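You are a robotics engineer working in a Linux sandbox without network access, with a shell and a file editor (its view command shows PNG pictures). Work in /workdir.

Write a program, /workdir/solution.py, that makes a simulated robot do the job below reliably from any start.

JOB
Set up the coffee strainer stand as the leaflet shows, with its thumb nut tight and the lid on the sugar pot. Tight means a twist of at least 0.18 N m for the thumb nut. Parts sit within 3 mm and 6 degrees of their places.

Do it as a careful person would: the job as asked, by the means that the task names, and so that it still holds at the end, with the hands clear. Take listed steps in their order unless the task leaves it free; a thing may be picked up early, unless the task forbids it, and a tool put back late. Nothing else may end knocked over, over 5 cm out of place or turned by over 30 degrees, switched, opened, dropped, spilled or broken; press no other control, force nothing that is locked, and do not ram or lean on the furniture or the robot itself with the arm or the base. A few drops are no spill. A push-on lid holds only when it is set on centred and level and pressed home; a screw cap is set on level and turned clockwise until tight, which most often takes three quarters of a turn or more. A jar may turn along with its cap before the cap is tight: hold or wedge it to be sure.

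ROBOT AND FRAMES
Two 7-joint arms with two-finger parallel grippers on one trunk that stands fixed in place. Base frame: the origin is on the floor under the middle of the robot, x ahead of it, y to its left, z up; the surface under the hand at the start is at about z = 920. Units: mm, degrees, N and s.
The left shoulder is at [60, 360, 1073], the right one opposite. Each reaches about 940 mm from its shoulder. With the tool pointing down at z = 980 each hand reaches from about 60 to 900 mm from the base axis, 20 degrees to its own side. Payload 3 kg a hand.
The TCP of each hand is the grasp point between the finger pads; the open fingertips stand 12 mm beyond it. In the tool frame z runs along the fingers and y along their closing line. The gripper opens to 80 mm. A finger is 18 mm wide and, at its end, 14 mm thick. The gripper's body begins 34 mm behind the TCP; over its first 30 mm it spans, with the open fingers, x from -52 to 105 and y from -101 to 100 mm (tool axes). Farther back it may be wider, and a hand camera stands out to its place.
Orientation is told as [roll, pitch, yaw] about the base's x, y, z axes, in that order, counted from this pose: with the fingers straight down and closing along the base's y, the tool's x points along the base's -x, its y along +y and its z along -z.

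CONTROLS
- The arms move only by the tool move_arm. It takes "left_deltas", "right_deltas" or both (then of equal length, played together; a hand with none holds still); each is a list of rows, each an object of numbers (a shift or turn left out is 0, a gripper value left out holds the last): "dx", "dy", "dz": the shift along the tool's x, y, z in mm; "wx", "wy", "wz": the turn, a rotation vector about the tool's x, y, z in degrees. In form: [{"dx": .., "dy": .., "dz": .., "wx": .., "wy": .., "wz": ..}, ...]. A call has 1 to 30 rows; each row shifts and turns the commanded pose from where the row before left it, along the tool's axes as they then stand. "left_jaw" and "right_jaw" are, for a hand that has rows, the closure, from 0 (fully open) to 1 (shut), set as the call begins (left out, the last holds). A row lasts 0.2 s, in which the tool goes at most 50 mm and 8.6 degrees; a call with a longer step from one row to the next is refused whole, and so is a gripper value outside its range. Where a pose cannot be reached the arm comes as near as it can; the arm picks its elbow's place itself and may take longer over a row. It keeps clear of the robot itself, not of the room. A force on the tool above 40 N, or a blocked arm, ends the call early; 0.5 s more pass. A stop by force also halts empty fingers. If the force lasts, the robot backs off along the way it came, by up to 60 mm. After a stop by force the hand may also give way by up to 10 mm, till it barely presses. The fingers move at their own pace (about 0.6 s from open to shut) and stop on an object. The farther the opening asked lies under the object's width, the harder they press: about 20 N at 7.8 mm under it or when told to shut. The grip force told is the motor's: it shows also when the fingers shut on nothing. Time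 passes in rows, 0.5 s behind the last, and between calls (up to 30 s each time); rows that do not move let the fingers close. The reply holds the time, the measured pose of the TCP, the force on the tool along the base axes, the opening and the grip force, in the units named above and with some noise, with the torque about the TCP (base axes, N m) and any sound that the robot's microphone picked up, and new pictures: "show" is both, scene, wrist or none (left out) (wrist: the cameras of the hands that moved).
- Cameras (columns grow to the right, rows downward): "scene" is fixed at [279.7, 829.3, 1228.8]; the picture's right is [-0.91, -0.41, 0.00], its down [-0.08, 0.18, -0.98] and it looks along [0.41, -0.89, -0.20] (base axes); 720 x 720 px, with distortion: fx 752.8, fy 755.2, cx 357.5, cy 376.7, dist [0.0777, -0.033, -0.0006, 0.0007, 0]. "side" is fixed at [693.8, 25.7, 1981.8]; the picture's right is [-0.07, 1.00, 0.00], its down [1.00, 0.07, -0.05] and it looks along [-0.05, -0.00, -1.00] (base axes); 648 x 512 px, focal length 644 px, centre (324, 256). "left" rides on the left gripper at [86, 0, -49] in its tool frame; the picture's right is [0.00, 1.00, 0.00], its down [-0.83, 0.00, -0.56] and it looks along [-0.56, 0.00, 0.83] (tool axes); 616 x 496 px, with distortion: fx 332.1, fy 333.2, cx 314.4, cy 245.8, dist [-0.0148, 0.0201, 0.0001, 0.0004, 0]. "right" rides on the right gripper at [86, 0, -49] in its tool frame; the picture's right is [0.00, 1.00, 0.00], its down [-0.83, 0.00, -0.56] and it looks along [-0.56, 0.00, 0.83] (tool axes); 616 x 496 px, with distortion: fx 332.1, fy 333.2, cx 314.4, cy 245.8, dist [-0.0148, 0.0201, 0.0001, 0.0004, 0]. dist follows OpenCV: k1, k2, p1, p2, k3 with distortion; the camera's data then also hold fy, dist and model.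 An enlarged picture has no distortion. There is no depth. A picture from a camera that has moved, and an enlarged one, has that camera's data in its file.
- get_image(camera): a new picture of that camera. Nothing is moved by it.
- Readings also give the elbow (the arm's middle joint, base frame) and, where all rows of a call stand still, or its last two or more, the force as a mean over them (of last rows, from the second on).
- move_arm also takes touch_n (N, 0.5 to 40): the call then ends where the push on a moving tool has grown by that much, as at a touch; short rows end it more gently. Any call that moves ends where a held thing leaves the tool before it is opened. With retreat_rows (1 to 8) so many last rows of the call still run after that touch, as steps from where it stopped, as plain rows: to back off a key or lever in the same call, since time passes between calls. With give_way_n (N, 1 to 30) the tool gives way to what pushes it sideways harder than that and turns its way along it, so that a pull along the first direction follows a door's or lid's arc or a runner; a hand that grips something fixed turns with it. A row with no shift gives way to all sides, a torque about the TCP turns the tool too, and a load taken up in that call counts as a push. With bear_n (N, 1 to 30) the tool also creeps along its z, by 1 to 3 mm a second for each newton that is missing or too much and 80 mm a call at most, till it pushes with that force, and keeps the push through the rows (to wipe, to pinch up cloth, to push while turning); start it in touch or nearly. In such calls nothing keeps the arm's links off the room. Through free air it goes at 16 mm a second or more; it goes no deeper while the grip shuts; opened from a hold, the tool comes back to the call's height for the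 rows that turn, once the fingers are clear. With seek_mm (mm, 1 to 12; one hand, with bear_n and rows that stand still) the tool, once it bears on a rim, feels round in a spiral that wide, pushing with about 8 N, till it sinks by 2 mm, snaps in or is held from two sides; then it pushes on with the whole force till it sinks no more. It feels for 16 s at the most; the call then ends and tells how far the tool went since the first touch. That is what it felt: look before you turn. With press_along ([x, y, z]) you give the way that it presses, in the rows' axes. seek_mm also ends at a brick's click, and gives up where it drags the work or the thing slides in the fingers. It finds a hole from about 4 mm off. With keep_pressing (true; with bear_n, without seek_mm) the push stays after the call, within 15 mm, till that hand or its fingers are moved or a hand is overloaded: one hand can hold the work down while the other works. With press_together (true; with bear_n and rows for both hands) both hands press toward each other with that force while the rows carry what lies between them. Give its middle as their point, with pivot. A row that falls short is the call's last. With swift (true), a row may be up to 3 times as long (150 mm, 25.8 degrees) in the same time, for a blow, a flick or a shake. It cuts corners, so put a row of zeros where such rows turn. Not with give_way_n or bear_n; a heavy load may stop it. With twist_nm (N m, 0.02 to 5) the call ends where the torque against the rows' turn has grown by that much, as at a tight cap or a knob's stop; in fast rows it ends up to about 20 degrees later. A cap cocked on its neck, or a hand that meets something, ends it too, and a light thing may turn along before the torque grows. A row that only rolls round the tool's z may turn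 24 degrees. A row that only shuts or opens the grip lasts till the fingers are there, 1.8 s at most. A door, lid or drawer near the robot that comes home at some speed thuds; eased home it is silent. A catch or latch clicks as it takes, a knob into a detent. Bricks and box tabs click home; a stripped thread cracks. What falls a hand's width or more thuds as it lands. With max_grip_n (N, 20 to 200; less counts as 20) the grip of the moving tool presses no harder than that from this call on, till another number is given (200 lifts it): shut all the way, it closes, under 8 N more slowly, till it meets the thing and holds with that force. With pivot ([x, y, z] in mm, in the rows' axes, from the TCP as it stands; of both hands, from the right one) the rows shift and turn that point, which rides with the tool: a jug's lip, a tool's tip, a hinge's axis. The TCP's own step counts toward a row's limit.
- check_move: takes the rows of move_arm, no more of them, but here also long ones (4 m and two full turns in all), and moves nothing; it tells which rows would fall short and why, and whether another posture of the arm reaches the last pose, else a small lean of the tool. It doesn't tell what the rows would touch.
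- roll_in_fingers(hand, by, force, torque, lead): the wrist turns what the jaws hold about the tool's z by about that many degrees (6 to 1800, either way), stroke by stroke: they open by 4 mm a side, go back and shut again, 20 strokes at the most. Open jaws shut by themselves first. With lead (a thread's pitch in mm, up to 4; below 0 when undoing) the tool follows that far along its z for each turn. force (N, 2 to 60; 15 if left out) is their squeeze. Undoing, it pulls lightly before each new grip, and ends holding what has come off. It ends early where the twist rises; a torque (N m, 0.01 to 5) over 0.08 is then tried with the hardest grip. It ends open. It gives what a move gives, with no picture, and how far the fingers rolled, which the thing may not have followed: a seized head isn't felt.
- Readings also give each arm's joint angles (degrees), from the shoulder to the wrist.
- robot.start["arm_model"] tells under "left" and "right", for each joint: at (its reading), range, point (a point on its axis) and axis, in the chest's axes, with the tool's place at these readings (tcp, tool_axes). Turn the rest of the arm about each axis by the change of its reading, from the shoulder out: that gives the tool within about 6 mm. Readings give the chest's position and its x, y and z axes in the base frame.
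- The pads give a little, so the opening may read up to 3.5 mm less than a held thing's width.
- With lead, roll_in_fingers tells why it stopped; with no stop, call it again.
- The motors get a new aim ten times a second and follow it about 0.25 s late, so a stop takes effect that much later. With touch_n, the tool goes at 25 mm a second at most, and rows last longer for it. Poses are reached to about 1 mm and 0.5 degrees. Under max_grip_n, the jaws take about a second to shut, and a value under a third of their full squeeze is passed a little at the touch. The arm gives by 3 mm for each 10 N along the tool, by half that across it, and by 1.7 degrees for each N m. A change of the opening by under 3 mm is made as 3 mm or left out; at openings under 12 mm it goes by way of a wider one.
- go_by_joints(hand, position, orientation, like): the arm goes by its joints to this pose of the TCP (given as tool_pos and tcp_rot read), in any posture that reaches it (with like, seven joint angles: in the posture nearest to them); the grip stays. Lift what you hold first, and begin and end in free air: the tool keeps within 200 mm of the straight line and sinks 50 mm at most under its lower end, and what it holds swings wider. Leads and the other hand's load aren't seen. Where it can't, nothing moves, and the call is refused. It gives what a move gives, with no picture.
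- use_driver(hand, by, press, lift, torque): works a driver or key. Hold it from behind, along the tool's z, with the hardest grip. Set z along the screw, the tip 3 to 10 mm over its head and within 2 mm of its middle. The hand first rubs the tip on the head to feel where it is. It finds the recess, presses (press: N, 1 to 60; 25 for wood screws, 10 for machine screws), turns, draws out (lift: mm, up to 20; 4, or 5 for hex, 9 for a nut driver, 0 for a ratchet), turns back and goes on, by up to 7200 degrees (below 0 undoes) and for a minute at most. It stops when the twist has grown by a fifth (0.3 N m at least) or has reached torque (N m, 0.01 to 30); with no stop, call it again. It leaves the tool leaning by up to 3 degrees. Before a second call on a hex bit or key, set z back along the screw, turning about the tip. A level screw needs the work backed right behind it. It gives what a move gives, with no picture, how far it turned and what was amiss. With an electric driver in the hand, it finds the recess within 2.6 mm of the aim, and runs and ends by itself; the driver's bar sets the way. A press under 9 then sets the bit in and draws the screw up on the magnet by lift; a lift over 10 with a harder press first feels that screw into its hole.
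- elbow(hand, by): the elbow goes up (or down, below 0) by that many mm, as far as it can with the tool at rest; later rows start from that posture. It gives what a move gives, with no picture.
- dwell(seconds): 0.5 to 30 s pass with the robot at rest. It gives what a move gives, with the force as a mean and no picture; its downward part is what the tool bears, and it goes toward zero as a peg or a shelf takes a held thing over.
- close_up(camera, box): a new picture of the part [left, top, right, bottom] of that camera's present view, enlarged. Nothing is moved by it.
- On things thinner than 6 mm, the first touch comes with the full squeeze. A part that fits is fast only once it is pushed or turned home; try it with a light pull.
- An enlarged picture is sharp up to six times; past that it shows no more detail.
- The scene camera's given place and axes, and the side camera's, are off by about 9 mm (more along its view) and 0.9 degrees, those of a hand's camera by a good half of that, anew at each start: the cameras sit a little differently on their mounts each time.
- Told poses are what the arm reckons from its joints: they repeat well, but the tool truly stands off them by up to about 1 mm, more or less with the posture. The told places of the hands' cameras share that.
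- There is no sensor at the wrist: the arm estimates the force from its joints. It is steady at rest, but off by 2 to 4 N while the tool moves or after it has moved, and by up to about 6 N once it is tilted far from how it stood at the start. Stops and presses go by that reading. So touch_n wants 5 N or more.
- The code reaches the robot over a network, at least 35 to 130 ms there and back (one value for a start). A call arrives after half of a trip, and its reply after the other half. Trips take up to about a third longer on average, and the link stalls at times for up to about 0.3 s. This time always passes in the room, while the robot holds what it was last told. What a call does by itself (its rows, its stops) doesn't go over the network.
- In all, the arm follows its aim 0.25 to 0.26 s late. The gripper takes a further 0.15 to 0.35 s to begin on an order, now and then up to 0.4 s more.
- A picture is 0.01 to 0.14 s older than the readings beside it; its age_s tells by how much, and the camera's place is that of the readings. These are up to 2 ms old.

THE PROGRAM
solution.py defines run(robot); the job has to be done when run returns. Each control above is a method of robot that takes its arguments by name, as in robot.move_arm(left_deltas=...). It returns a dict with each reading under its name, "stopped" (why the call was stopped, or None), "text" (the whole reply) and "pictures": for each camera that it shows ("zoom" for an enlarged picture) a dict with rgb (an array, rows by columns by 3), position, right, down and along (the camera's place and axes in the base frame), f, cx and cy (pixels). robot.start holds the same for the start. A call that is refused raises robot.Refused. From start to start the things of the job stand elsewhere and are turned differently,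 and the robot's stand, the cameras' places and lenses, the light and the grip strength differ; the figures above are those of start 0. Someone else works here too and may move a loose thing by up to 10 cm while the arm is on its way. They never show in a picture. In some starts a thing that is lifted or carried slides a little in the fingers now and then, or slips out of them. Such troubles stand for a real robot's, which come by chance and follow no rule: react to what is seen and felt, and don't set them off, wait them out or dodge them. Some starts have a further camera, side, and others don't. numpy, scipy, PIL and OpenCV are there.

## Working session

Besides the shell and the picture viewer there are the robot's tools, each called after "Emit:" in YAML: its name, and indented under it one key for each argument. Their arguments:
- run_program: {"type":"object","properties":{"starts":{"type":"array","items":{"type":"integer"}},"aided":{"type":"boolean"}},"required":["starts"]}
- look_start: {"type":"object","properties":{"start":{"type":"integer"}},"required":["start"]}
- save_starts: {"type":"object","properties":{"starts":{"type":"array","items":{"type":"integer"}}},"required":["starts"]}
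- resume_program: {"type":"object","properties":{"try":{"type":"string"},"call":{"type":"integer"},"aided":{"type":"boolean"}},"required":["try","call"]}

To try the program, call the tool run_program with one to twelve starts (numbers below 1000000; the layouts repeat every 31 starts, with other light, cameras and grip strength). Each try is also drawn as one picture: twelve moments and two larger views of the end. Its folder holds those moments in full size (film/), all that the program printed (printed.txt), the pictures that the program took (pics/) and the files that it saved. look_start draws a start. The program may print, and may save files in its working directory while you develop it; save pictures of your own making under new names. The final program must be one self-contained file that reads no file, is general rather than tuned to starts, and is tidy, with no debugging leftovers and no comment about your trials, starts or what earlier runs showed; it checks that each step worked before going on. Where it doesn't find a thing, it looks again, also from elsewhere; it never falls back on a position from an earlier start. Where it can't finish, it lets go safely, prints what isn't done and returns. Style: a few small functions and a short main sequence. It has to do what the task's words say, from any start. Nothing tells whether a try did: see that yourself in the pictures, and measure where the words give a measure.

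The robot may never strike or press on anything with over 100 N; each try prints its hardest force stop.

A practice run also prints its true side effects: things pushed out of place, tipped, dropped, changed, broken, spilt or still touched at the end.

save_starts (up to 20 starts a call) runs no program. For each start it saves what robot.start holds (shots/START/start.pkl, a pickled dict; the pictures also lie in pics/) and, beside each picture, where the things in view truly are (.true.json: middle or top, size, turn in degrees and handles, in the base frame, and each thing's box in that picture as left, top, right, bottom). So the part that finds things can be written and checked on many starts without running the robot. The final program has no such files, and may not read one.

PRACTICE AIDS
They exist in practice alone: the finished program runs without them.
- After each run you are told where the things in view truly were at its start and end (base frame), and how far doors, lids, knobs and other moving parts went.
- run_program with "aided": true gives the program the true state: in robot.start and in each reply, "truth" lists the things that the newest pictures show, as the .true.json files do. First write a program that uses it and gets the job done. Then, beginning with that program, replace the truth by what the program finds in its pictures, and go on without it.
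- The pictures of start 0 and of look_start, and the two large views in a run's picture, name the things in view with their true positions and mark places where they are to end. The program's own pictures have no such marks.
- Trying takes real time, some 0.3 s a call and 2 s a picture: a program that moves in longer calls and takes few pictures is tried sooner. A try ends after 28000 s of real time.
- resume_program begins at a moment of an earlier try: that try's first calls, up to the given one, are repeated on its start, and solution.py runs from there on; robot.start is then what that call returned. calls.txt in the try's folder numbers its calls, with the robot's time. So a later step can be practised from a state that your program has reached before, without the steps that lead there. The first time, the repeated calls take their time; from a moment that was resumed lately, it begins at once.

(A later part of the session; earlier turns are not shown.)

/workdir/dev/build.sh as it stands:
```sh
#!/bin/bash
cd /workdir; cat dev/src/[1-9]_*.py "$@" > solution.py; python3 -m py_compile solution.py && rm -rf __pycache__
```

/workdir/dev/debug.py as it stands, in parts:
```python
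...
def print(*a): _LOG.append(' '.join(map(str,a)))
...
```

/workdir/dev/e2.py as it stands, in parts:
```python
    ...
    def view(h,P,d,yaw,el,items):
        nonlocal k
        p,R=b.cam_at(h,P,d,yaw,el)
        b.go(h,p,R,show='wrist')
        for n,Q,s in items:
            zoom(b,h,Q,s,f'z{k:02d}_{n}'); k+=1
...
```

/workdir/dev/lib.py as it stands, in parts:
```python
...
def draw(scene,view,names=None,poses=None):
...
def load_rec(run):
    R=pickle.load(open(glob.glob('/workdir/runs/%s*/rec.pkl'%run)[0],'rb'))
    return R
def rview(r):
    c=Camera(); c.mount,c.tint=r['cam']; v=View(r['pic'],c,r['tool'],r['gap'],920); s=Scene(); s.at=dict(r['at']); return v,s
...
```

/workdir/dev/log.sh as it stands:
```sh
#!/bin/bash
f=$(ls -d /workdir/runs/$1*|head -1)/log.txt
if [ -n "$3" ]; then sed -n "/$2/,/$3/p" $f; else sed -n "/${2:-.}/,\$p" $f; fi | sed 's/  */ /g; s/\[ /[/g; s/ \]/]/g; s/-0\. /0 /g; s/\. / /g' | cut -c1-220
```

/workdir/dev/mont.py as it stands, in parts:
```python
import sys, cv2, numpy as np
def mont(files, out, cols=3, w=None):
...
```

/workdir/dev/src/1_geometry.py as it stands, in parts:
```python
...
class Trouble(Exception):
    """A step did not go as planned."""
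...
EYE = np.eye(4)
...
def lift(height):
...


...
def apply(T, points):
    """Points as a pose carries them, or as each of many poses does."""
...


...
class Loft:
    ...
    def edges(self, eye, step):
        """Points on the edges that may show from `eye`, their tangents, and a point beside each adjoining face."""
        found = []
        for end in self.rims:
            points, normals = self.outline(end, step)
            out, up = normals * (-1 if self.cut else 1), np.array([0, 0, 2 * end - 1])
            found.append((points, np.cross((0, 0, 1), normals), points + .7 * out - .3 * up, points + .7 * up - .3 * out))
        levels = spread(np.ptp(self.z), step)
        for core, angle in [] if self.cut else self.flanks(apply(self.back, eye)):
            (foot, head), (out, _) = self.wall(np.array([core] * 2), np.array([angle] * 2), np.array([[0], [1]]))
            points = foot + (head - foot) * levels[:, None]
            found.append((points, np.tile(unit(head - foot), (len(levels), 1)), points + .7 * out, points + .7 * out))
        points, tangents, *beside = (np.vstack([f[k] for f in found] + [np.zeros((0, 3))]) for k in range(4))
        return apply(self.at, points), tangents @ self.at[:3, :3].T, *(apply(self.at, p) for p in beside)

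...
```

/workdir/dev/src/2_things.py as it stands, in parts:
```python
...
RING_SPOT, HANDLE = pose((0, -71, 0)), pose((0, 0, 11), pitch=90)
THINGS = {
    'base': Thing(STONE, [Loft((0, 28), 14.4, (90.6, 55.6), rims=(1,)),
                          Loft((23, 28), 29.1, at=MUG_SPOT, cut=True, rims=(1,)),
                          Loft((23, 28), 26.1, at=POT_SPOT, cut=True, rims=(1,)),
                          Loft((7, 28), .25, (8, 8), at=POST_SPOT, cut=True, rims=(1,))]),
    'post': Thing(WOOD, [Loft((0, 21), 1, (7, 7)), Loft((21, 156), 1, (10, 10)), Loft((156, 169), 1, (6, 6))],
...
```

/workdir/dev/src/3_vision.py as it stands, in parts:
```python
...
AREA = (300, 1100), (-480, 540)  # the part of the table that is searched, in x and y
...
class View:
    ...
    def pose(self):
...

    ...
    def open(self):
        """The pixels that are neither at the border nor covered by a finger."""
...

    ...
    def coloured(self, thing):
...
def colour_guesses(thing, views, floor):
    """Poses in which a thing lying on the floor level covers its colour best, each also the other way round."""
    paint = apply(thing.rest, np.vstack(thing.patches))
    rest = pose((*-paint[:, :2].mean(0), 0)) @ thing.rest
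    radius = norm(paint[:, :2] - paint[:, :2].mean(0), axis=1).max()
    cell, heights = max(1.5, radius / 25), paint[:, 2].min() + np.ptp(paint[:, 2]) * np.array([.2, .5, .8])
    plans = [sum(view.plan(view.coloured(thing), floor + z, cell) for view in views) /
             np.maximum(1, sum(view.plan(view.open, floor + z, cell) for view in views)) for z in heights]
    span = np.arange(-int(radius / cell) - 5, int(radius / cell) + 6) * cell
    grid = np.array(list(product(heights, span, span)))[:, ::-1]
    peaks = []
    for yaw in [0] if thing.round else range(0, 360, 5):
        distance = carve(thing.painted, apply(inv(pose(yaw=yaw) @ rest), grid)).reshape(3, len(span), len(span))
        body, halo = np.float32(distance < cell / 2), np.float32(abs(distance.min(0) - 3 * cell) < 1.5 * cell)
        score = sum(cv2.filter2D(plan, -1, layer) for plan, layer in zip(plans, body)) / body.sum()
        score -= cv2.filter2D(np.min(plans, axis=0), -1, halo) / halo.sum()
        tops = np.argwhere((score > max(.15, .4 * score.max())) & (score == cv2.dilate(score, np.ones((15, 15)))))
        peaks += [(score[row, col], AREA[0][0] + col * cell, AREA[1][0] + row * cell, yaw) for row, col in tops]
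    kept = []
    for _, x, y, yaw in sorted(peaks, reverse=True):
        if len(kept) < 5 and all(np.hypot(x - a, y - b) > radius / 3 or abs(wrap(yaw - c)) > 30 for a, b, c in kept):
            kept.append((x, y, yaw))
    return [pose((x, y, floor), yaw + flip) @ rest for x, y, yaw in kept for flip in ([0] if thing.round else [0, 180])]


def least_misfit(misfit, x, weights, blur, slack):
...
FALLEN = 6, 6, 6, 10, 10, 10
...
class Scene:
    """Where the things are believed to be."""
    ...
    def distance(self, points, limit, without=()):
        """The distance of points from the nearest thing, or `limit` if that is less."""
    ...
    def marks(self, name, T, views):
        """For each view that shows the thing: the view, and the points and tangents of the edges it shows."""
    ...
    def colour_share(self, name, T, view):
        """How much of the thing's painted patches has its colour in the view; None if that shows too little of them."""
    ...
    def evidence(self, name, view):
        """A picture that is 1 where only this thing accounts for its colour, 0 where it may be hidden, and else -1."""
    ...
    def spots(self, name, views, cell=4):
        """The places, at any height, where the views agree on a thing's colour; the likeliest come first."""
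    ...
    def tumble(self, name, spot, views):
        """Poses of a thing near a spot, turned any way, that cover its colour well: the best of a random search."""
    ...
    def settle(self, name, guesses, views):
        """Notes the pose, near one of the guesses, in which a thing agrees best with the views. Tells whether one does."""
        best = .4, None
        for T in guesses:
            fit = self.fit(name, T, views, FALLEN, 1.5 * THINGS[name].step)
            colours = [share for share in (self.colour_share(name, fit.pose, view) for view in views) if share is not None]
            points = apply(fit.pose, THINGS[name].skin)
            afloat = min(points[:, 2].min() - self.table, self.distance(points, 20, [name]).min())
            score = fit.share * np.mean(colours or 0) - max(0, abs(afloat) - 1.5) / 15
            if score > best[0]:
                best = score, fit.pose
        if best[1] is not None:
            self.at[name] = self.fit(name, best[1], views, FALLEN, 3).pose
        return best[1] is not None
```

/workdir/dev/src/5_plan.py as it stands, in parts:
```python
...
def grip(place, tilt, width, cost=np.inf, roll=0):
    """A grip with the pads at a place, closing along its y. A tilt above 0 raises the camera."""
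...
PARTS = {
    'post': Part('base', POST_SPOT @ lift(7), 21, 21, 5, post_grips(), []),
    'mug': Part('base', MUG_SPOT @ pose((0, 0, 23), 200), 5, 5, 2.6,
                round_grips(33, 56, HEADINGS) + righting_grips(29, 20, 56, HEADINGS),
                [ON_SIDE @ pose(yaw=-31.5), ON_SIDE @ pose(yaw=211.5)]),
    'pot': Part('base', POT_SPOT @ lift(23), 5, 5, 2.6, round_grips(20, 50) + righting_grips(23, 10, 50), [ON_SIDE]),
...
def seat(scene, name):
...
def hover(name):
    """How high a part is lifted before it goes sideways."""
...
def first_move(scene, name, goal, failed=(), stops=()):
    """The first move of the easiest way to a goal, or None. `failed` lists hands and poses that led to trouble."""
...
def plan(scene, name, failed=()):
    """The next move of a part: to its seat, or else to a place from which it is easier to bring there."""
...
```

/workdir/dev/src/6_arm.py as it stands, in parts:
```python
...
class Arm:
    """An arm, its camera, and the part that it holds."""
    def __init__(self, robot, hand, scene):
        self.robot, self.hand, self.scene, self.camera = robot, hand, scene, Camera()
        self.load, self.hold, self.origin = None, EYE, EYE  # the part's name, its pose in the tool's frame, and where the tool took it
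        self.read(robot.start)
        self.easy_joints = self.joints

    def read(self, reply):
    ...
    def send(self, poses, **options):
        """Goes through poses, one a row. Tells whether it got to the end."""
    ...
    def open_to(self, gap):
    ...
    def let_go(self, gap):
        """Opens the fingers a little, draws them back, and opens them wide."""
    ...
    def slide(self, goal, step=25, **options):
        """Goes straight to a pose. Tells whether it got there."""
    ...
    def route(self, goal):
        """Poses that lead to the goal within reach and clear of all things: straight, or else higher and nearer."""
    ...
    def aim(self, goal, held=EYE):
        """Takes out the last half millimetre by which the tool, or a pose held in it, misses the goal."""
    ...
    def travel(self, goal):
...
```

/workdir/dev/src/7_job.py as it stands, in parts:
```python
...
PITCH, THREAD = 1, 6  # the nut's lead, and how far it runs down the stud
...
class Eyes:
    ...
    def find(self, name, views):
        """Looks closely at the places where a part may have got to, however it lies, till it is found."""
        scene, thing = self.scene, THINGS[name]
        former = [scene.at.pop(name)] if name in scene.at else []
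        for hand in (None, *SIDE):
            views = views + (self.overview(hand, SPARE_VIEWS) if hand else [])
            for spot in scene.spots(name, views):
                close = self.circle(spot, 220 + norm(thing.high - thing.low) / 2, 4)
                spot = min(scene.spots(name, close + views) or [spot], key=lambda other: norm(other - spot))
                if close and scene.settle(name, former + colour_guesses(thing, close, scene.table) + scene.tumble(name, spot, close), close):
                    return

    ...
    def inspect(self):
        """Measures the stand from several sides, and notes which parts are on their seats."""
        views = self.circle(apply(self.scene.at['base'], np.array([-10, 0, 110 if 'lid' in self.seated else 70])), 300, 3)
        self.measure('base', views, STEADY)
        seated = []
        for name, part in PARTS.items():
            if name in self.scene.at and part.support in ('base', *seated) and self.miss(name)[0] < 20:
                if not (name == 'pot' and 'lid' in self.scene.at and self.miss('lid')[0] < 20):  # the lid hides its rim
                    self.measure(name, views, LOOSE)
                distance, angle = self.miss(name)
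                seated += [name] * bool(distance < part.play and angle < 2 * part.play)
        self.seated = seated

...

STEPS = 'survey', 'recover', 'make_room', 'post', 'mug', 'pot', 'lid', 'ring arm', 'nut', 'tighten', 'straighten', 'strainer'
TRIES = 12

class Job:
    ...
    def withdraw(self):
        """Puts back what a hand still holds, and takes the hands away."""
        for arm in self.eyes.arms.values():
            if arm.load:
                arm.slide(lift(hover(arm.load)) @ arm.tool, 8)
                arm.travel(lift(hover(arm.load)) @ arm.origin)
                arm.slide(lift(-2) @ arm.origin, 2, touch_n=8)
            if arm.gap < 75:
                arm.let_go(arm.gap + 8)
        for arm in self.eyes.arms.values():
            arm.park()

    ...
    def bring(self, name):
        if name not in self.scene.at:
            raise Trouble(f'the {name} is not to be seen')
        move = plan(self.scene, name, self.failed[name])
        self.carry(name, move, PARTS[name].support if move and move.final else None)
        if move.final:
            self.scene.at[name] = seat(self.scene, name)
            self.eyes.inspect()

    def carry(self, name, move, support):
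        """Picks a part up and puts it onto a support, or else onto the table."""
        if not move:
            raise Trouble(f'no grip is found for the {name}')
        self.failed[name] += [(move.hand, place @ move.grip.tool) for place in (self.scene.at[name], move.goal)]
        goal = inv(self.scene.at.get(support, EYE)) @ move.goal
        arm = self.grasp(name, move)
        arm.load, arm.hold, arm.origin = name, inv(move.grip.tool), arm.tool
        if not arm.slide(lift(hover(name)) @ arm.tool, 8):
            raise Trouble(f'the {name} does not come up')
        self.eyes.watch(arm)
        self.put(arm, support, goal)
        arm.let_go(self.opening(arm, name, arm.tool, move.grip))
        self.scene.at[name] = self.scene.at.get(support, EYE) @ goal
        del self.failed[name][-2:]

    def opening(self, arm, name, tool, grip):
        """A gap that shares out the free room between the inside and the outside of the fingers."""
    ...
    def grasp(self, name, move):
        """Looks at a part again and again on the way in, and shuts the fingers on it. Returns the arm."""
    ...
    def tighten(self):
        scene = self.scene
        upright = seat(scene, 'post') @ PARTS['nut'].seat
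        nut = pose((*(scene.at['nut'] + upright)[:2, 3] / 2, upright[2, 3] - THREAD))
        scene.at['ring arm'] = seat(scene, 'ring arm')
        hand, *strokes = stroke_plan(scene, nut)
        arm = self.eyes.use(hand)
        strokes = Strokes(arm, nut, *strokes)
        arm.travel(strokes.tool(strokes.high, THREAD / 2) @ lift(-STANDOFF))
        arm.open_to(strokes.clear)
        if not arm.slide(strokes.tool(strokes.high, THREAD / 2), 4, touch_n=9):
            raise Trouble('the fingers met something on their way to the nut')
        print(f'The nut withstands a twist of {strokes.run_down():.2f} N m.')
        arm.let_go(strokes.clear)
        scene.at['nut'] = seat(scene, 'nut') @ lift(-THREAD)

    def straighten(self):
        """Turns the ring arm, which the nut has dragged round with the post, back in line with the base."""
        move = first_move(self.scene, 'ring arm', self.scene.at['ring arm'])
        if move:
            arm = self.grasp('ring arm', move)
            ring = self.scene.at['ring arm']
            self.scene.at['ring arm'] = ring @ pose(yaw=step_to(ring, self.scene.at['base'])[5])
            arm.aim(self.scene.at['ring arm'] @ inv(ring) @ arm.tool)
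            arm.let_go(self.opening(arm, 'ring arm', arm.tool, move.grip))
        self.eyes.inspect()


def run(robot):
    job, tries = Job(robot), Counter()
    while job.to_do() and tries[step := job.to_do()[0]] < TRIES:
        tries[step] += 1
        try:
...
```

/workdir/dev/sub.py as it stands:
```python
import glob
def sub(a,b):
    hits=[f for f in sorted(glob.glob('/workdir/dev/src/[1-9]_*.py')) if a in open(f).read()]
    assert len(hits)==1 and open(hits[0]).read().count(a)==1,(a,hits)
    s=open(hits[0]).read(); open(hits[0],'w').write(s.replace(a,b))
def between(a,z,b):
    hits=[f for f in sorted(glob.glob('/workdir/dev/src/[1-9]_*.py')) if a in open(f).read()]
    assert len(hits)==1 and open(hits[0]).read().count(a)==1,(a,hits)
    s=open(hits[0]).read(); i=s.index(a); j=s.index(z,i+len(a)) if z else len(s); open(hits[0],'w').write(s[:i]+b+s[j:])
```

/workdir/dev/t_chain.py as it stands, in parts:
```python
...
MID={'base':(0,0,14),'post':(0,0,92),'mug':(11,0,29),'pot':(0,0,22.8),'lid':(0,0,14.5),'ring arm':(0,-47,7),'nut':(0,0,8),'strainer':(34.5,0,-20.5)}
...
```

```bash
cd /workdir; cat > /tmp/e.py <<'E'
from sub import *
between("        best = .4, None\n","\n\n",'''        found = []
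        for T in guesses:
            fit = self.fit(name, T, views, FALLEN, 1.5 * THINGS[name].step)
            colours = [share for share in (self.colour_share(name, fit.pose, view) for view in views) if share is not None]
            points = apply(fit.pose, THINGS[name].skin)
            afloat = min(points[:, 2].min() - self.table, self.distance(points, 20, [name]).min())
            score = fit.share * np.mean(colours or 0) - max(0, abs(afloat) - 1.5) / 15
            if score > .4:  # of two poses that fit, the one that accounts for more edges is the likelier
                found.append((score * sum(len(mark[1]) for mark in self.marks(name, fit.pose, views)) ** .25, fit.pose))
        if found:
            self.at[name] = self.fit(name, max(found, key=lambda item: item[0])[1], views, FALLEN, 3).pose
        return bool(found)''')
sub("""        self.load, self.hold, self.origin = None, EYE, EYE  # the part's name, its pose in the tool's frame, and where the tool took it""",
"""        self.load, self.hold, self.origin = None, EYE, EYE  # the part's name, its pose in the tool's frame, and where it lay""")
sub("""                arm.slide(lift(hover(arm.load)) @ arm.tool, 8)
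                arm.travel(lift(hover(arm.load)) @ arm.origin)
                arm.slide(lift(-2) @ arm.origin, 2, touch_n=8)
""","""                arm.slide(lift(hover(arm.load)) @ arm.tool, 8)
                arm.travel(lift(hover(arm.load)) @ arm.origin @ inv(arm.hold))
                arm.slide(lift(-3) @ arm.origin @ inv(arm.hold), 2, touch_n=8)
                self.scene.at[arm.load] = arm.origin
""")
sub("name, inv(move.grip.tool), arm.tool\n","name, inv(move.grip.tool), self.scene.at[name]\n")
sub("""                seated += [name] * bool(distance < part.play and angle < 2 * part.play)
""","""                if distance < part.play and angle < 2 * part.play:
                    seated.append(name)
                    self.scene.at[name][2, 3] = self.scene.at[name][2, 3] if name == 'nut' else seat(self.scene, name)[2, 3]
""")
sub("""            self.scene.at[name] = seat(self.scene, name)
            self.eyes.inspect()""","""            self.scene.at[name] = seat(self.scene, name) @ (DROOP if name == 'ring arm' else EYE)
            self.eyes.inspect()""")
sub("""'nut', 'tighten', 'straighten', 'strainer'
""","""'nut', 'tighten', 'strainer', 'straighten'
DROOP = pose(roll=5)  # how the ring arm hangs on the post till the nut clamps it
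""")
sub("""        upright = seat(scene, 'post') @ PARTS['nut'].seat
        nut = pose((*(scene.at['nut'] + upright)[:2, 3] / 2, upright[2, 3] - THREAD))
        scene.at['ring arm'] = seat(scene, 'ring arm')
""","""        for name in ('post', 'ring arm'):
            scene.at[name] = seat(scene, name)
        nut = pose((*(scene.at['nut'] + seat(scene, 'nut'))[:2, 3] / 2, seat(scene, 'nut')[2, 3] - THREAD))
""")
between("    def straighten(self):","\n\ndef run",'''    def straighten(self):
        """Sets the post upright in its socket, and the ring arm, which the nut has dragged round, in line with the base."""
        scene, ring = self.scene, RING_SPOT[:3, 3]
        for _ in range(2):
            shift = seat(scene, 'post') @ PARTS['ring arm'].seat @ inv(scene.at['ring arm'])
            points = apply(scene.at['ring arm'], np.array([0 * ring, ring]))
            move = first_move(scene, 'ring arm', scene.at['ring arm'])
            if not move or norm(apply(shift, points) - points, axis=1).max() < 2:
                return
            arm = self.grasp('ring arm', move)
            arm.aim(shift @ arm.tool)
            for name in ('post', 'ring arm', 'nut', 'strainer'):
                scene.at[name] = shift @ scene.at[name]
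            arm.let_go(self.opening(arm, 'ring arm', arm.tool, move.grip))
            self.eyes.inspect()
''')
E
PYTHONPATH=dev python3 /tmp/e.py
cat > dev/t_settle.py <<'E'
exec(open('/workdir/dev/t_chain.py').read().split("if __name__")[0])
import re
for d in sorted(sum((glob.glob('runs/'+p+'*') for p in sys.argv[1].split(',')),[])):
    if not os.path.exists(d+'/log.txt'): continue
    L=re.findall(r'settle ([a-z ]+) \[([\d, ]+)\] (\w+)',open(d+'/log.txt').read())[:int(sys.argv[2]) if len(sys.argv)>2 else 4]
    if L: R=load_rec(d[5:])
    for n,ks,ok in L:
        ks=eval('[%s]'%ks); V=[rview(R[k])[0] for k in ks]; s=rview(R[ks[0]])[1]; s.at.pop(n,None)
        t=[R[k]['truth'][n] for k in ks if n in R[k]['truth']]
        if not t: print(d[5:],n,ks[0],'not in view'); continue
        t=t[0]; t0=time.time(); sp=s.spots(n,V)
        if not sp: print(d[5:],n,ks[0],'no spot'); continue
        p=min(sp,key=lambda p:norm(p-t['centre']))
        r=s.settle(n,colour_guesses(THINGS[n],V,920)+s.tumble(n,p,V),V)
        print(d[5:],n,ks[0],ok,'spot',round(norm(p-t['centre'])),r,*((np.round(apply(s.at[n],np.array(MID[n],float))-t['centre'],1),round(np.degrees(np.arccos(s.at[n][2,2])))) if r else ()),t['tilt'],'%.0fs'%(time.time()-t0),flush=True)
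E
python3 dev/t_settle.py 025,030 8
```

```text
025_start37 post 20 True spot 9 True [1.3 0.  0.1] 90 90 10s
025_start37 pot 117 True spot 19 True [ 0.2 -1.5  3.4] 5 5 5s
025_start37 pot 150 True spot 1 False 0 5s
025_start37 pot 183 True spot 1 True [ 0.1 -1.2  3.6] 179 0 5s
025_start37 lid 219 False spot 17 False 136 9s
025_start37 lid 223 True spot 16 True [0.4 0.6 0.2] 137 136 9s
025_start37 lid 243 False spot 6 True [1.5 0.  0.7] 0 0 10s
025_start37 lid 250 False spot 6 True [ 1.3 -0.1  0.8] 0 0 12s
025_start40 pot 43 True spot 10 True [ 0.7  0.4 -0.3] 91 90 9s
030_start48 mug 32 True spot 31 True [-0.6  0.8 -0.3] 0 0 13s
030_start50 mug 31 True spot 34 True [-1.5  0.1  0.3] 1 0 13s
030_start50 ring arm 86 True spot 35 True [ 1.2  6.9 -0.1] 174 7 12s
030_start50 nut 102 True spot 3 True [-0.9  0.7  1.1] 0 0 9s
030_start50 nut 118 True spot 3 True [-1.5  0.5  1.1] 1 0 8s
030_start51 post 25 True spot 3 True [-0.5  0.4 -0.5] 90 90 12s
030_start51 ring arm 85 True spot 25 True [-0.6 -0.2 -0.7] 180 0 15s
030_start51 nut 141 False spot 43 False 31 9s
030_start51 nut 148 False spot 43 False 31 9s
030_start51 nut 162 False spot 41 False 31 9s
030_start51 nut 169 False spot 43 False 31 10s
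030_start51 nut 183 False spot 45 False 31 10s
030_start51 nut 190 False spot 46 False 31 9s
030_start59 post 20 True spot 4 True [-1.2 -0.8 -0.3] 90 90 14s
030_start59 post 33 True spot 1 True [-1.  -0.5 -0.4] 90 90 15s
030_start59 post 49 True spot 0 True [ 0.  -0.2 -0.5] 90 90 14s
030_start59 nut 131 True spot 2 True [0.  0.2 0.3] 0 0 10s
030_start59 nut 150 True spot 2 True [-0.7  0.   0.5] 0 0 11s
```

```bash
cd /workdir; cat > dev/show_ev.py <<'E'
exec(open('/workdir/dev/lib.py').read())
R=load_rec(sys.argv[1]); n=sys.argv[2]; ims=[]; V=[]
for k in map(int,sys.argv[3:]):
    v,s=rview(R[k]); s.at.pop(n,None); V.append(v)
    im=cv2.resize(draw(Scene(),v),None,fx=.5,fy=.5,interpolation=cv2.INTER_AREA); ev=cv2.cvtColor(np.uint8(127+127*s.evidence(n,v)),cv2.COLOR_GRAY2BGR)
    ims.append(cv2.resize(np.vstack([im,ev]),None,fx=.5,fy=.5,interpolation=cv2.INTER_AREA))
print(s.spots(n,V),[R[k]['truth'].get(n,{}).get('centre') for k in map(int,sys.argv[3:])])
cv2.imwrite('/workdir/dev/m.png',np.hstack(ims))
E
rm -f dev/m.png; python3 dev/show_ev.py 030_start51 nut 141 142 143 144; dev/log.sh 030_start51 | grep "!!\|settle" | head -12 | cut -c1-150
```

```text
[array([ 764.43,  118.04, 1078.61])] [[757.0, 150.0, 1107.0], [757.0, 150.0, 1107.0], [757.0, 150.0, 1107.0], [757.0, 150.0, 1107.0]]
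 !! [137 s, call 53] the post is not where it should be
 settle post [25, 26, 27, 28] True [594 230.2 930.6] err [-0.5 0.4 -0.5] tilt 90 90
 !! [472 s, call 246] the ring arm is not where it should be
 !! [472 s, call 247] the ring arm has slipped out of the fingers
 settle ring arm [85, 86, 87, 88] True [756.8 379.8 933.4] err [-0.6 -0.2 -0.7] tilt 180 0
 !! [627 s, call 330] the left arm finds no clear way
 !! [821 s, call 431] the nut is not where it should be
 !! unwind
 settle nut [141, 142, 143, 144] False [757.0, 150.0, 1107.0]
 settle nut [148, 149, 150, 151] False [757.0, 150.0, 1107.0]
 !! [955 s, call 484] the nut is not to be seen
 settle nut [162, 163, 164, 165] False [757.0, 150.0, 1107.0]
```

View /workdir/dev/m.png

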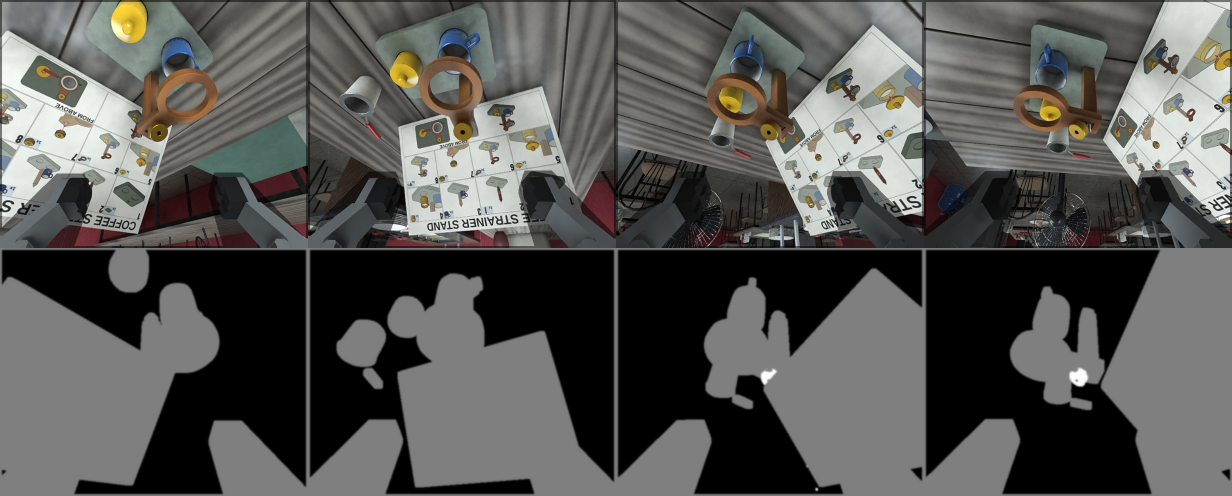

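```bash
cd /workdir; cat > /tmp/e.py <<'E'
from sub import *
between("    def evidence(self, name, view):","    def tumble(",'''    def evidence(self, name, view):
        """A picture that is 1 where only this thing accounts for its colour, 0 where it may be hidden, and else -1."""
        evidence = np.float32(2 * view.coloured(THINGS[name]) - 1) * view.open
        for other in set(self.at) - {name, 'base'}:
            covered = view.covered([apply(self.at[other], hull) for hull in THINGS[other].hulls])
            if other == 'leaflet':  # its drawings have the parts' colours
                evidence[covered & (evidence > 0)] /= 2
            else:
                evidence[covered & (np.array_equal(THINGS[other].colour, THINGS[name].colour) | (evidence < 0))] = 0
        return cv2.GaussianBlur(evidence, (0, 0), 1.5)

    def spots(self, name, views, cell=4):
        """The places, at any height, where the views agree on a thing's colour; the likeliest come first."""
        evidence, corner = [self.evidence(name, view) for view in views], (AREA[0][0], AREA[1][0], self.table)
        votes = np.array([sum(view.plan(image, self.table + z, cell) for view, image in zip(views, evidence))
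                          for z in range(0, 220, cell)])
        points = np.argwhere(votes > 1)[:, ::-1] * cell + corner
        votes[votes > 1] *= (self.distance(points, 12, set(THINGS) - {'leaflet'}) >= 12) & (self.distance(points, 1, ['beaker']) > -2)
        blobs, count = ndimage.label(votes > max(1.2, .6 * votes.max()))
        order = 1 + np.argsort(-ndimage.sum(votes ** 3, blobs, range(1, count + 1)))[:3]
        return [np.array(ndimage.center_of_mass(votes * (blobs == blob)))[::-1] * cell + corner for blob in order]

''')
E
PYTHONPATH=dev python3 /tmp/e.py
cat > dev/t_spots.py <<'E'
exec(open('/workdir/dev/lib.py').read())
import re
for d in sorted(sum((glob.glob('runs/'+p+'*') for p in sys.argv[1].split(',')),[])):
    if not os.path.exists(d+'/log.txt'): continue
    log=open(d+'/log.txt').read()
    L=re.findall(r'do recover\n(?:.*(?:STOP|unwind).*\n)*  settle ([a-z ]+) \[([\d, ]+)\] (\w+)',log)[:5]
    if L: R=load_rec(d[5:])
    for n,ks,ok in L:
        ks=eval('[%s]'%ks); O=[rview(R[k])[0] for k in range(ks[0]-4,ks[0])]; V=[rview(R[k])[0] for k in ks]; s=rview(R[ks[0]])[1]; s.at.pop(n,None)
        t=[R[k]['truth'][n] for k in range(ks[0]-4,ks[-1]) if n in R[k]['truth']][-1]
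        print(d[5:],n,ks[0],[round(norm(p-t['centre'])) for p in s.spots(n,O)],[round(norm(p-t['centre'])) for p in s.spots(n,O+V)],flush=True)
E
python3 dev/t_spots.py 025,030 & python3 dev/t_settle.py 030_start51 6 > /tmp/o.txt; wait; cat /tmp/o.txt
```

```text
025_start37 post 20 [7] [8]
025_start37 pot 117 [27, 49] [17]
025_start37 pot 150 [21] [5, 48]
025_start37 pot 183 [20] [5]
025_start37 lid 219 [15, 13] [17, 15]
025_start40 pot 43 [10, 19, 40] [8, 27, 29]
030_start48 mug 32 [21, 40, 27] [30, 35]
030_start50 mug 31 [32, 38] [31, 37, 35]
030_start50 ring arm 86 [40, 36, 105] [33, 71, 114]
030_start50 nut 102 [5] [3]
030_start50 nut 118 [5] [3]
030_start51 post 25 [5, 85] [3]
030_start51 ring arm 85 [21, 351, 90] [10, 40, 51]
030_start51 nut 141 [] [2, 33, 220]
030_start51 nut 162 [] [5, 221]
030_start51 nut 183 [] [2, 221, 29]
030_start59 post 20 [9] [6]
030_start59 post 33 [4] [2]
030_start59 post 49 [4] [1]
030_start59 nut 131 [3] [2]
030_start59 nut 150 [3] [2]
030_start51 post 25 True spot 3 True [-0.5  0.4 -0.5] 90 90 16s
030_start51 ring arm 85 True spot 25 True [-0.6 -0.2 -0.7] 180 0 23s
030_start51 nut 141 False spot 6 False 31 11s
030_start51 nut 148 False spot 6 False 31 11s
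030_start51 nut 162 False spot 6 False 31 11s
030_start51 nut 169 False spot 6 False 31 11s
```

```bash
cd /workdir; cat > /tmp/s.py <<'E'
exec(open('/workdir/dev/t_chain.py').read().split("if __name__")[0])
R=load_rec('030_start51'); n='nut'
V=[rview(R[k])[0] for k in (141,142,143,144)]; s=rview(R[141])[1]; s.at.pop(n,None)
sp=s.spots(n,V); print(sp)
G=s.tumble(n,sp[0],V); F=[]
for T in G[:30]:
    fit=s.fit(n,T,V,FALLEN,1.5*THINGS[n].step)
    col=[s.colour_share(n,fit.pose,v) for v in V]; P=apply(fit.pose,THINGS[n].skin)
    F.append((fit.share,apply(T,np.array([0,0,8.])),round(np.degrees(np.arccos(T[2,2]))),'->',apply(fit.pose,np.array([0,0,8.])),round(np.degrees(np.arccos(fit.pose[2,2]))),np.array(col,float),round(s.distance(P,20,[n]).min(),1)))
for f in sorted(F,key=lambda f:-f[0])[:6]: print(*f)
print([f[2] for f in F])
E
python3 /tmp/s.py
```

```text
[array([ 756.83,  145.82, 1103.08]), array([ 940.39,  248.92, 1045.43])]
0.384 [ 757.49  148.42 1106.92] 137 -> [ 755.53  149.54 1109.95] 140 [1.   0.91 0.97 0.98] -2.1
0.36726546906187624 [ 756.93  147.94 1108.53] 137 -> [ 755.44  149.37 1110.41] 141 [1.   0.91 0.96 0.98] -2.4
0.35892116182572614 [ 756.25  147.68 1107.7 ] 130 -> [ 755.1   148.99 1110.84] 142 [0.98 0.96 0.99 0.97] -1.4
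0.3574380165289256 [ 756.55  147.46 1106.67] 117 -> [ 756.21  148.52 1110.13] 113 [1.   0.97 0.95 0.93] -2.4
0.3433395872420263 [ 755.77  150.27 1105.  ] 34 -> [ 755.41  151.84 1106.99] 31 [0.99 0.91 0.95 0.93] -2.0
0.34063745019920316 [ 755.58  147.23 1108.45] 123 -> [ 755.28  148.36 1111.35] 128 [0.96 0.99 0.97 0.84] -1.5
[128, 132, 129, 133, 124, 137, 137, 123, 132, 126, 119, 127, 130, 45, 122, 120, 129, 123, 118, 127, 128, 136, 58, 136, 136, 137, 117, 46, 34, 130]
```

```bash
cd /workdir; cat > /tmp/e.py <<'E'
from sub import *
sub("""        kept = []
        for T in poses @ pose(-middle):
            if len(kept) < 30 and all(thing.distance(apply(inv(K) @ T, skin), 20).max() > thing.step for K in kept):
                kept.append(T)
        return kept
""","""        kept = []
        for T in poses:
            if len(kept) < 24 and all(norm((K - T)[:3, 3]) > 4 * thing.step or
                                      norm((K @ thing.turns - T)[:, :3, :3], axis=(1, 2)).min() > .5 for K in kept):
                kept.append(T)
        return [T @ pose(-middle) for T in kept]
""")
sub("""            fit = self.fit(name, T, views, FALLEN, 1.5 * THINGS[name].step)
""","""            fit = self.fit(name, self.fit(name, T, views, FALLEN, 2 * THINGS[name].step).pose, views, FALLEN, THINGS[name].step)
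""")
sub("""            self.at[name] = self.fit(name, max(found, key=lambda item: item[0])[1], views, FALLEN, 3).pose""",
"""            self.at[name] = self.fit(name, max(found, key=lambda item: item[0])[1], views, FALLEN, 2).pose""")
E
PYTHONPATH=dev python3 /tmp/e.py; python3 /tmp/s.py; python3 dev/t_settle.py 025,030_start48,030_start50 8 > /tmp/o.txt & python3 dev/t_settle.py 030_start51,030_start59 5; wait; cat /tmp/o.txt
```

```text
[array([ 756.83,  145.82, 1103.08]), array([ 940.39,  248.92, 1045.43])]
0.6430155210643016 [ 755.49  148.09 1106.56] 153 -> [ 754.53  150.11 1110.34] 150 [0.96 0.98 0.96 0.93] -1.2
0.6227897838899804 [ 756.36  150.76 1104.45] 51 -> [ 756.29  150.37 1107.81] 33 [0.98 0.97 0.9  0.93] -1.7
0.569593147751606 [ 755.48  148.81 1107.33] 128 -> [ 754.59  150.13 1110.37] 147 [0.97 0.96 0.95 0.95] -0.7
0.407098121085595 [ 753.68  149.37 1107.27] 94 -> [ 753.7   149.71 1109.52] 100 [0.96 0.96 0.99 0.95] -1.2
0.39626168224299063 [ 755.86  149.02 1103.65] 16 -> [ 755.35  150.82 1107.05] 20 [0.98 0.93 0.95 0.9 ] -1.4
0.38969072164948454 [ 757.69  148.53 1107.64] 143 -> [ 755.57  149.85 1110.44] 157 [0.99 0.94 0.99 0.94] -2.2
[128, 137, 119, 45, 58, 34, 128, 153, 16, 94, 109, 143, 75, 47, 23, 51, 112, 130, 111, 153, 117, 124, 68, 82]
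030_start51 post 25 True spot 3 True [-0.5  0.4 -0.5] 90 90 11s
030_start51 ring arm 85 True spot 25 True [-0.6 -0.2 -0.7] 0 0 22s
030_start51 nut 141 False spot 6 True [-0.8  0.3  0.6] 30 31 13s
030_start51 nut 148 False spot 6 True [-0.9 -0.1  0.2] 30 31 12s
030_start51 nut 162 False spot 6 True [-1.   0.2  0.7] 31 31 14s
030_start59 post 20 True spot 4 True [-1.1 -0.8 -0.4] 90 90 13s
030_start59 post 33 True spot 1 True [-1.  -0.5 -0.4] 90 90 12s
030_start59 post 49 True spot 0 True [ 0.  -0.2 -0.5] 90 90 12s
030_start59 nut 131 True spot 2 True [0.  0.1 0.4] 0 0 13s
030_start59 nut 150 True spot 2 True [-0.7 -0.   0.5] 0 0 13s
025_start37 post 20 True spot 9 True [1.3 0.  0.1] 90 90 11s
025_start37 pot 117 True spot 16 False 5 9s
025_start37 pot 150 True spot 4 True [ 0.1 -1.1  3. ] 179 0 10s
025_start37 pot 183 True spot 4 True [ 0.1 -1.2  3.5] 179 0 9s
025_start37 lid 219 False spot 17 True [0.4 0.6 0.4] 136 136 16s
025_start37 lid 223 True spot 16 True [0.4 0.6 0.2] 137 136 17s
025_start37 lid 243 False spot 6 True [1.4 0.  0.7] 0 0 14s
025_start37 lid 250 False spot 6 True [ 1.3 -0.1  0.8] 0 0 16s
025_start40 pot 43 True spot 10 True [ 0.7  0.5 -0.3] 91 90 9s
030_start48 mug 32 True spot 31 True [-0.6  0.8 -0.3] 0 0 23s
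030_start50 mug 31 True spot 34 True [-1.5  0.1  0.2] 1 0 21s
030_start50 ring arm 86 True spot 26 True [ 0.1 -0.7  0. ] 6 7 21s
030_start50 nut 102 True spot 3 True [-0.9  0.7  1.1] 0 0 11s
030_start50 nut 118 True spot 3 True [-1.5  0.5  1.1] 1 0 13s
```

```bash
cd /workdir; cat > /tmp/e.py <<'E'
from sub import *
sub("""            for spot in scene.spots(name, views):
""","""            for spot in scene.spots(name, views) + ([] if hand else [scene.at['base'][:3, 3] + (0, 0, 120)]):
""")
E
PYTHONPATH=dev python3 /tmp/e.py
cat > dev/x_drop.py <<'E'

_travel=Arm.travel; _rng=None
def _tv(s,goal):
    global _rng
    import sys
    if _rng is None: _rng=np.random.default_rng(int(abs(s.scene.at['base'][0,3]*1000))+_SEED if 'base' in s.scene.at else 0) if s.load else None
    if s.load in _DROP and sys._getframe(1).f_code.co_name=='put':
        p=_DROP.pop(s.load)
        if _rng.random()<abs(p) or p<0:
            P=s.route(goal); f=-p if p<0 else _rng.uniform(.05,1); s.send(P[:max(1,int(f*len(P)))]); n=s.load
            s.load=None; s.open_to(s.gap+10); s.send([s.tool]*3); s.open_to(0); at=s.scene.at.pop(n)
            raise Trouble(f'DROPPED {n} at {f:.2f} {at[:3,3].round()}')
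    _travel(s,goal)
Arm.travel=_tv
E
cat > dev/x_cfg.py <<'E'
_DROP={'strainer':1}; _SEED=0
E
dev/build.sh dev/debug.py dev/x_drop.py dev/x_cfg.py
```

```text
(no output)
```

Emit:
run_program:
  starts: [52,53,54,55]
  aided: true

```text
start 52: the program ran to its end; ended at 2471 s after 1052 calls; force stops 0; side effects: none; picture: runs/031_start52/film.png
truly, at the start (base frame, mm): soapstone base middle [670.0, 18.0, 934.0], turned -94.0 degrees; square post middle [529.0, -21.0, 931.0], turned 94.0 degrees; enamel mug middle [524.0, 264.0, 949.0], turned 71.0 degrees; sugar pot middle [598.0, -234.0, 943.0], turned 170.0 degrees; sugar pot lid middle [405.0, -85.0, 934.0], turned 109.0 degrees; ring arm middle [663.0, 243.0, 927.0], turned 148.0 degrees; coffee strainer middle [723.0, -192.0, 970.0], turned -22.0 degrees; thumb nut middle [639.0, 406.0, 928.0], turned 33.0 degrees; drip beaker middle [691.0, -179.0, 955.0], turned -62.0 degrees
truly, at the end (base frame, mm): soapstone base middle [696.0, 47.0, 934.0], turned -78.0 degrees; square post middle [733.0, 96.0, 1019.0], turned -79.0 degrees; enamel mug middle [658.0, 90.0, 972.0], turned 123.0 degrees; sugar pot middle [693.0, -16.0, 966.0], turned -149.0 degrees; sugar pot lid middle [693.0, -15.0, 996.0], turned 106.0 degrees; ring arm middle [687.0, 89.0, 1090.0], turned -82.0 degrees; coffee strainer middle [680.0, -150.0, 931.0], turned -54.0 degrees; thumb nut middle [733.0, 96.0, 1105.0], turned 123.0 degrees
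t of 0.30 N m.
!! [1620 s, call 762] DROPPED strainer at 0.44 [ 683. -118. 1176.]
settle strainer [94, 95, 96, 97] False [680.0, -150.0, 931.0]
settle strainer [98, 99, 100, 101] False [680.0, -150.0, 931.0]
settle strainer [105, 106, 107, 108] False [680.0, -150.0, 931.0]
settle strainer [112, 113, 114, 115] False [680.0, -150.0, 931.0]
!! [1842 s, call 832] the strainer is not to be seen
settle strainer [123, 124, 125, 126] True [ 678.3 -117.3  952.7] err [ 1.6 -0.7 -0.3] tilt 60 63
!! [1923 s, call 860] no grip is found for the strainer
!! [1979 s, call 880] no grip is found for the strainer
!! [2034 s, call 900] no grip is found for the strainer
settle strainer [148, 149, 150, 151] True [ 679.1 -116.9  949.9] err [ 2.  -2.1  0. ] tilt 64 63
!! unwind
!! [2122 s, call 929] no grip is found for the strainer
!! [2178 s, call 949] no grip is found for the strainer
!! [2233 s, call 969] no grip is found for the strainer
!! [2289 s, call 989] no grip is found for the strainer
!! unwind
!! [2350 s, call 1010] no grip is found for the strainer
!! [2405 s, call 1030] no grip is found for the strainer
!! [2460 s, call 1050] no grip is found for the strainer
Not done: strainer, straighten
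post [0,-1,0] t0 | mug [1,0,0] t0 y1 | pot [1,-1,0] t0 | lid [0,-1,0] t0 | ring [-3,0,0] t0 y-4 | nut [0,-1,0] t0 | stra [195,-33,-146] t63 y24 cpu 232 s, 197 pictures

start 53: the program ran to its end; ended at 1678 s after 791 calls; force stops 0; side effects: none; picture: runs/031_start53/film.png
truly, at the start (base frame, mm): soapstone base middle [713.0, 52.0, 934.0], turned -91.0 degrees; square post middle [591.0, 37.0, 931.0], turned 76.0 degrees; enamel mug middle [501.0, 277.0, 949.0], turned -133.0 degrees; sugar pot middle [545.0, -118.0, 943.0], turned 124.0 degrees; sugar pot lid middle [553.0, -243.0, 934.0], turned -56.0 degrees; ring arm middle [746.0, 300.0, 927.0], turned -152.0 degrees; coffee strainer middle [724.0, -243.0, 970.0], turned -26.0 degrees; thumb nut middle [517.0, -6.0, 928.0], turned 152.0 degrees; drip beaker middle [693.0, -227.0, 955.0], turned -66.0 degrees
truly, at the end (base frame, mm): soapstone base middle [713.0, 52.0, 934.0], turned -91.0 degrees; square post middle [759.0, 91.0, 1019.0], turned -91.0 degrees; enamel mug middle [688.0, 104.0, 972.0], turned 108.0 degrees; sugar pot middle [697.0, -8.0, 966.0], turned 107.0 degrees; sugar pot lid middle [696.0, -8.0, 996.0], turned -23.0 degrees; ring arm middle [711.0, 93.0, 1089.0], turned -92.0 degrees; coffee strainer middle [779.0, -205.0, 931.0], turned -79.0 degrees; thumb nut middle [757.0, 91.0, 1105.0], turned 61.0 degrees
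 mug is not where it should be
settle mug [37, 38, 39, 40] True [506.8 285.7 920.4] err [-0.1  0.1  0.4] tilt 0 0
!! [428 s, call 226] the lid has slipped out of the fingers
settle lid [75, 76, 77, 78] True [ 540.8 -264.6  920.2] err [-0.2 -0.6  0.7] tilt 0 0
!! [562 s, call 300] the ring arm is not where it should be
!! unwind
settle ring arm [100, 101, 102, 103] True [831.5 339.  919.6] err [-0.2 -0.  -0.2] tilt 0 0
The nut withstands a twist of 0.31 N m.
!! [1194 s, call 603] DROPPED strainer at 0.47 [ 686. -135. 1178.]
!! unwind
settle strainer [138, 139, 140, 141] True [ 789.4 -172.6  952.7] err [-1.3 -0.4  1.9] tilt 64 63
!! [1282 s, call 635] no grip is found for the strainer
!! [1328 s, call 654] no grip is found for the strainer
!! unwind
!! [1379 s, call 674] no grip is found for the strainer
!! [1426 s, call 693] no grip is found for the strainer
!! [1474 s, call 712] no grip is found for the strainer
!! [1523 s, call 731] no grip is found for the strainer
!! unwind
!! [1574 s, call 751] no grip is found for the strainer
!! unwind
!! [1626 s, call 771] no grip is found for the strainer
!! [1673 s, call 790] no grip is found for the strainer
Not done: strainer, straighten
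post [0,-2,0] t1 | mug [-1,2,0] t0 y-1 | pot [0,0,0] t0 | lid [0,-1,0] t0 | ring [-1,-3,-1] t1 y-1 | nut [0,-4,0] t1 | stra [261,94,-146] t63 y12 cpu 184 s, 201 pictures

start 54: the program ran to its end; ended at 853 s after 395 calls; force stops 0; side effects: none; picture: runs/031_start54/film.png
truly, at the start (base frame, mm): soapstone base middle [720.0, 17.0, 934.0], turned -83.0 degrees; square post middle [587.0, -23.0, 931.0], turned 89.0 degrees; enamel mug middle [618.0, 262.0, 949.0], turned -66.0 degrees; sugar pot middle [588.0, -322.0, 943.0], turned -97.0 degrees; sugar pot lid middle [451.0, -139.0, 934.0], turned -142.0 degrees; ring arm middle [741.0, 249.0, 927.0], turned -8.0 degrees; coffee strainer middle [722.0, -216.0, 970.0], turned -54.0 degrees; thumb nut middle [506.0, -72.0, 928.0], turned -176.0 degrees; drip beaker middle [702.0, -188.0, 955.0], turned -94.0 degrees
truly, at the end (base frame, mm): soapstone base middle [720.0, 17.0, 934.0], turned -83.0 degrees; square post middle [761.0, 63.0, 1019.0], turned -83.0 degrees; enamel mug middle [686.0, 66.0, 972.0], turned 116.0 degrees; sugar pot middle [711.0, -44.0, 966.0], turned -165.0 degrees; sugar pot lid middle [711.0, -44.0, 996.0], turned -31.0 degrees; ring arm middle [741.0, 249.0, 927.0], turned -8.0 degrees; coffee strainer middle [722.0, -216.0, 970.0], turned -54.0 degrees; thumb nut middle [506.0, -72.0, 928.0], turned -176.0 degrees
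!! [295 s, call 175] the left arm was stopped on its way
!! [341 s, call 193] the left arm was stopped on its way
!! [385 s, call 211] the left arm was stopped on its way
!! [429 s, call 229] the left arm was stopped on its way
!! [474 s, call 247] the left arm was stopped on its way
!! unwind
!! [523 s, call 266] the left arm was stopped on its way
!! [569 s, call 284] the left arm was stopped on its way
!! [614 s, call 302] the left arm was stopped on its way
!! unwind
!! [665 s, call 321] the left arm was stopped on its way
!! [711 s, call 339] the left arm was stopped on its way
!! [755 s, call 357] the left arm was stopped on its way
!! unwind
!! [805 s, call 376] the left arm was stopped on its way
!! [849 s, call 394] the left arm was stopped on its way
Not done: lid, ring arm, nut, tighten, strainer, straighten
post [-1,-1,0] t0 | mug [-2,0,0] t0 y-1 | pot [-1,-1,0] t0 | lid [-1,-1,0] t0 | ring [-188,49,-163] t0 y75 | nut [102,-270,-177] t0 | stra [237,-2,-106] t0 y29 cpu 81 s, 127 pictures

start 55: the program ran to its end; ended at 1300 s after 537 calls; force stops 0; side effects: none; picture: runs/031_start55/film.png
truly, at the start (base frame, mm): soapstone base middle [691.0, 5.0, 934.0], turned -91.0 degrees; square post middle [538.0, -26.0, 931.0], turned 85.0 degrees; enamel mug middle [610.0, 183.0, 949.0], turned -167.0 degrees; sugar pot middle [460.0, -8.0, 943.0], turned -124.0 degrees; sugar pot lid middle [544.0, -190.0, 934.0], turned -85.0 degrees; ring arm middle [739.0, 254.0, 927.0], turned 164.0 degrees; coffee strainer middle [698.0, -218.0, 970.0], turned -73.0 degrees; thumb nut middle [525.0, 160.0, 928.0], turned 40.0 degrees; drip beaker middle [688.0, -185.0, 955.0], turned -113.0 degrees; coffee stand leaflet middle [939.0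, 29.0, 1053.0], turned -95.0 degrees
truly, at the end (base frame, mm): soapstone base middle [691.0, 5.0, 934.0], turned -91.0 degrees; square post middle [737.0, 45.0, 1019.0], turned -91.0 degrees; enamel mug middle [665.0, 56.0, 972.0], turned 107.0 degrees; sugar pot middle [676.0, -55.0, 966.0], turned -50.0 degrees; sugar pot lid middle [676.0, -54.0, 996.0], turned 169.0 degrees; ring arm middle [688.0, 45.0, 1086.0], turned -91.0 degrees; coffee strainer middle [698.0, -218.0, 970.0], turned -73.0 degrees; thumb nut middle [512.0, 182.0, 928.0], turned 58.0 degrees
!! [232 s, call 124] the pot is not where it should be
!! unwind
!! [513 s, call 282] the nut has slipped out of the fingers
!! unwind
settle nut [90, 91, 92, 93] True [555.3 143.6 920.2] err [ 0.4 -1.5  0.2] tilt 1 0
!! [622 s, call 332] the nut has slipped out of the fingers
settle nut [106, 107, 108, 109] True [512.4 180.3 935. ] err [ 0.1 -1.5 -1. ] tilt 177 180
!! [704 s, call 362] no grip is found for the nut
!! [771 s, call 381] no grip is found for the nut
!! unwind
!! [839 s, call 401] no grip is found for the nut
!! [901 s, call 420] no grip is found for the nut
!! unwind
!! [970 s, call 440] no grip is found for the nut
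!! [1031 s, call 459] no grip is found for the nut
!! [1092 s, call 478] no grip is found for the nut
!! unwind
!! [1158 s, call 498] no grip is found for the nut
!! [1220 s, call 517] no grip is found for the nut
!! [1279 s, call 536] no grip is found for the nut
Not done: nut, tighten, strainer, straighten
post [-1,-2,0] t1 | mug [0,1,0] t0 y-2 | pot [0,1,0] t0 | lid [-1,1,0] t0 | ring [0,-4,-4] t6 y0 | nut [-134,-229,-177] t180 | stra [228,35,-106] t0 y18 cpu 284 s, 176 pictures
```

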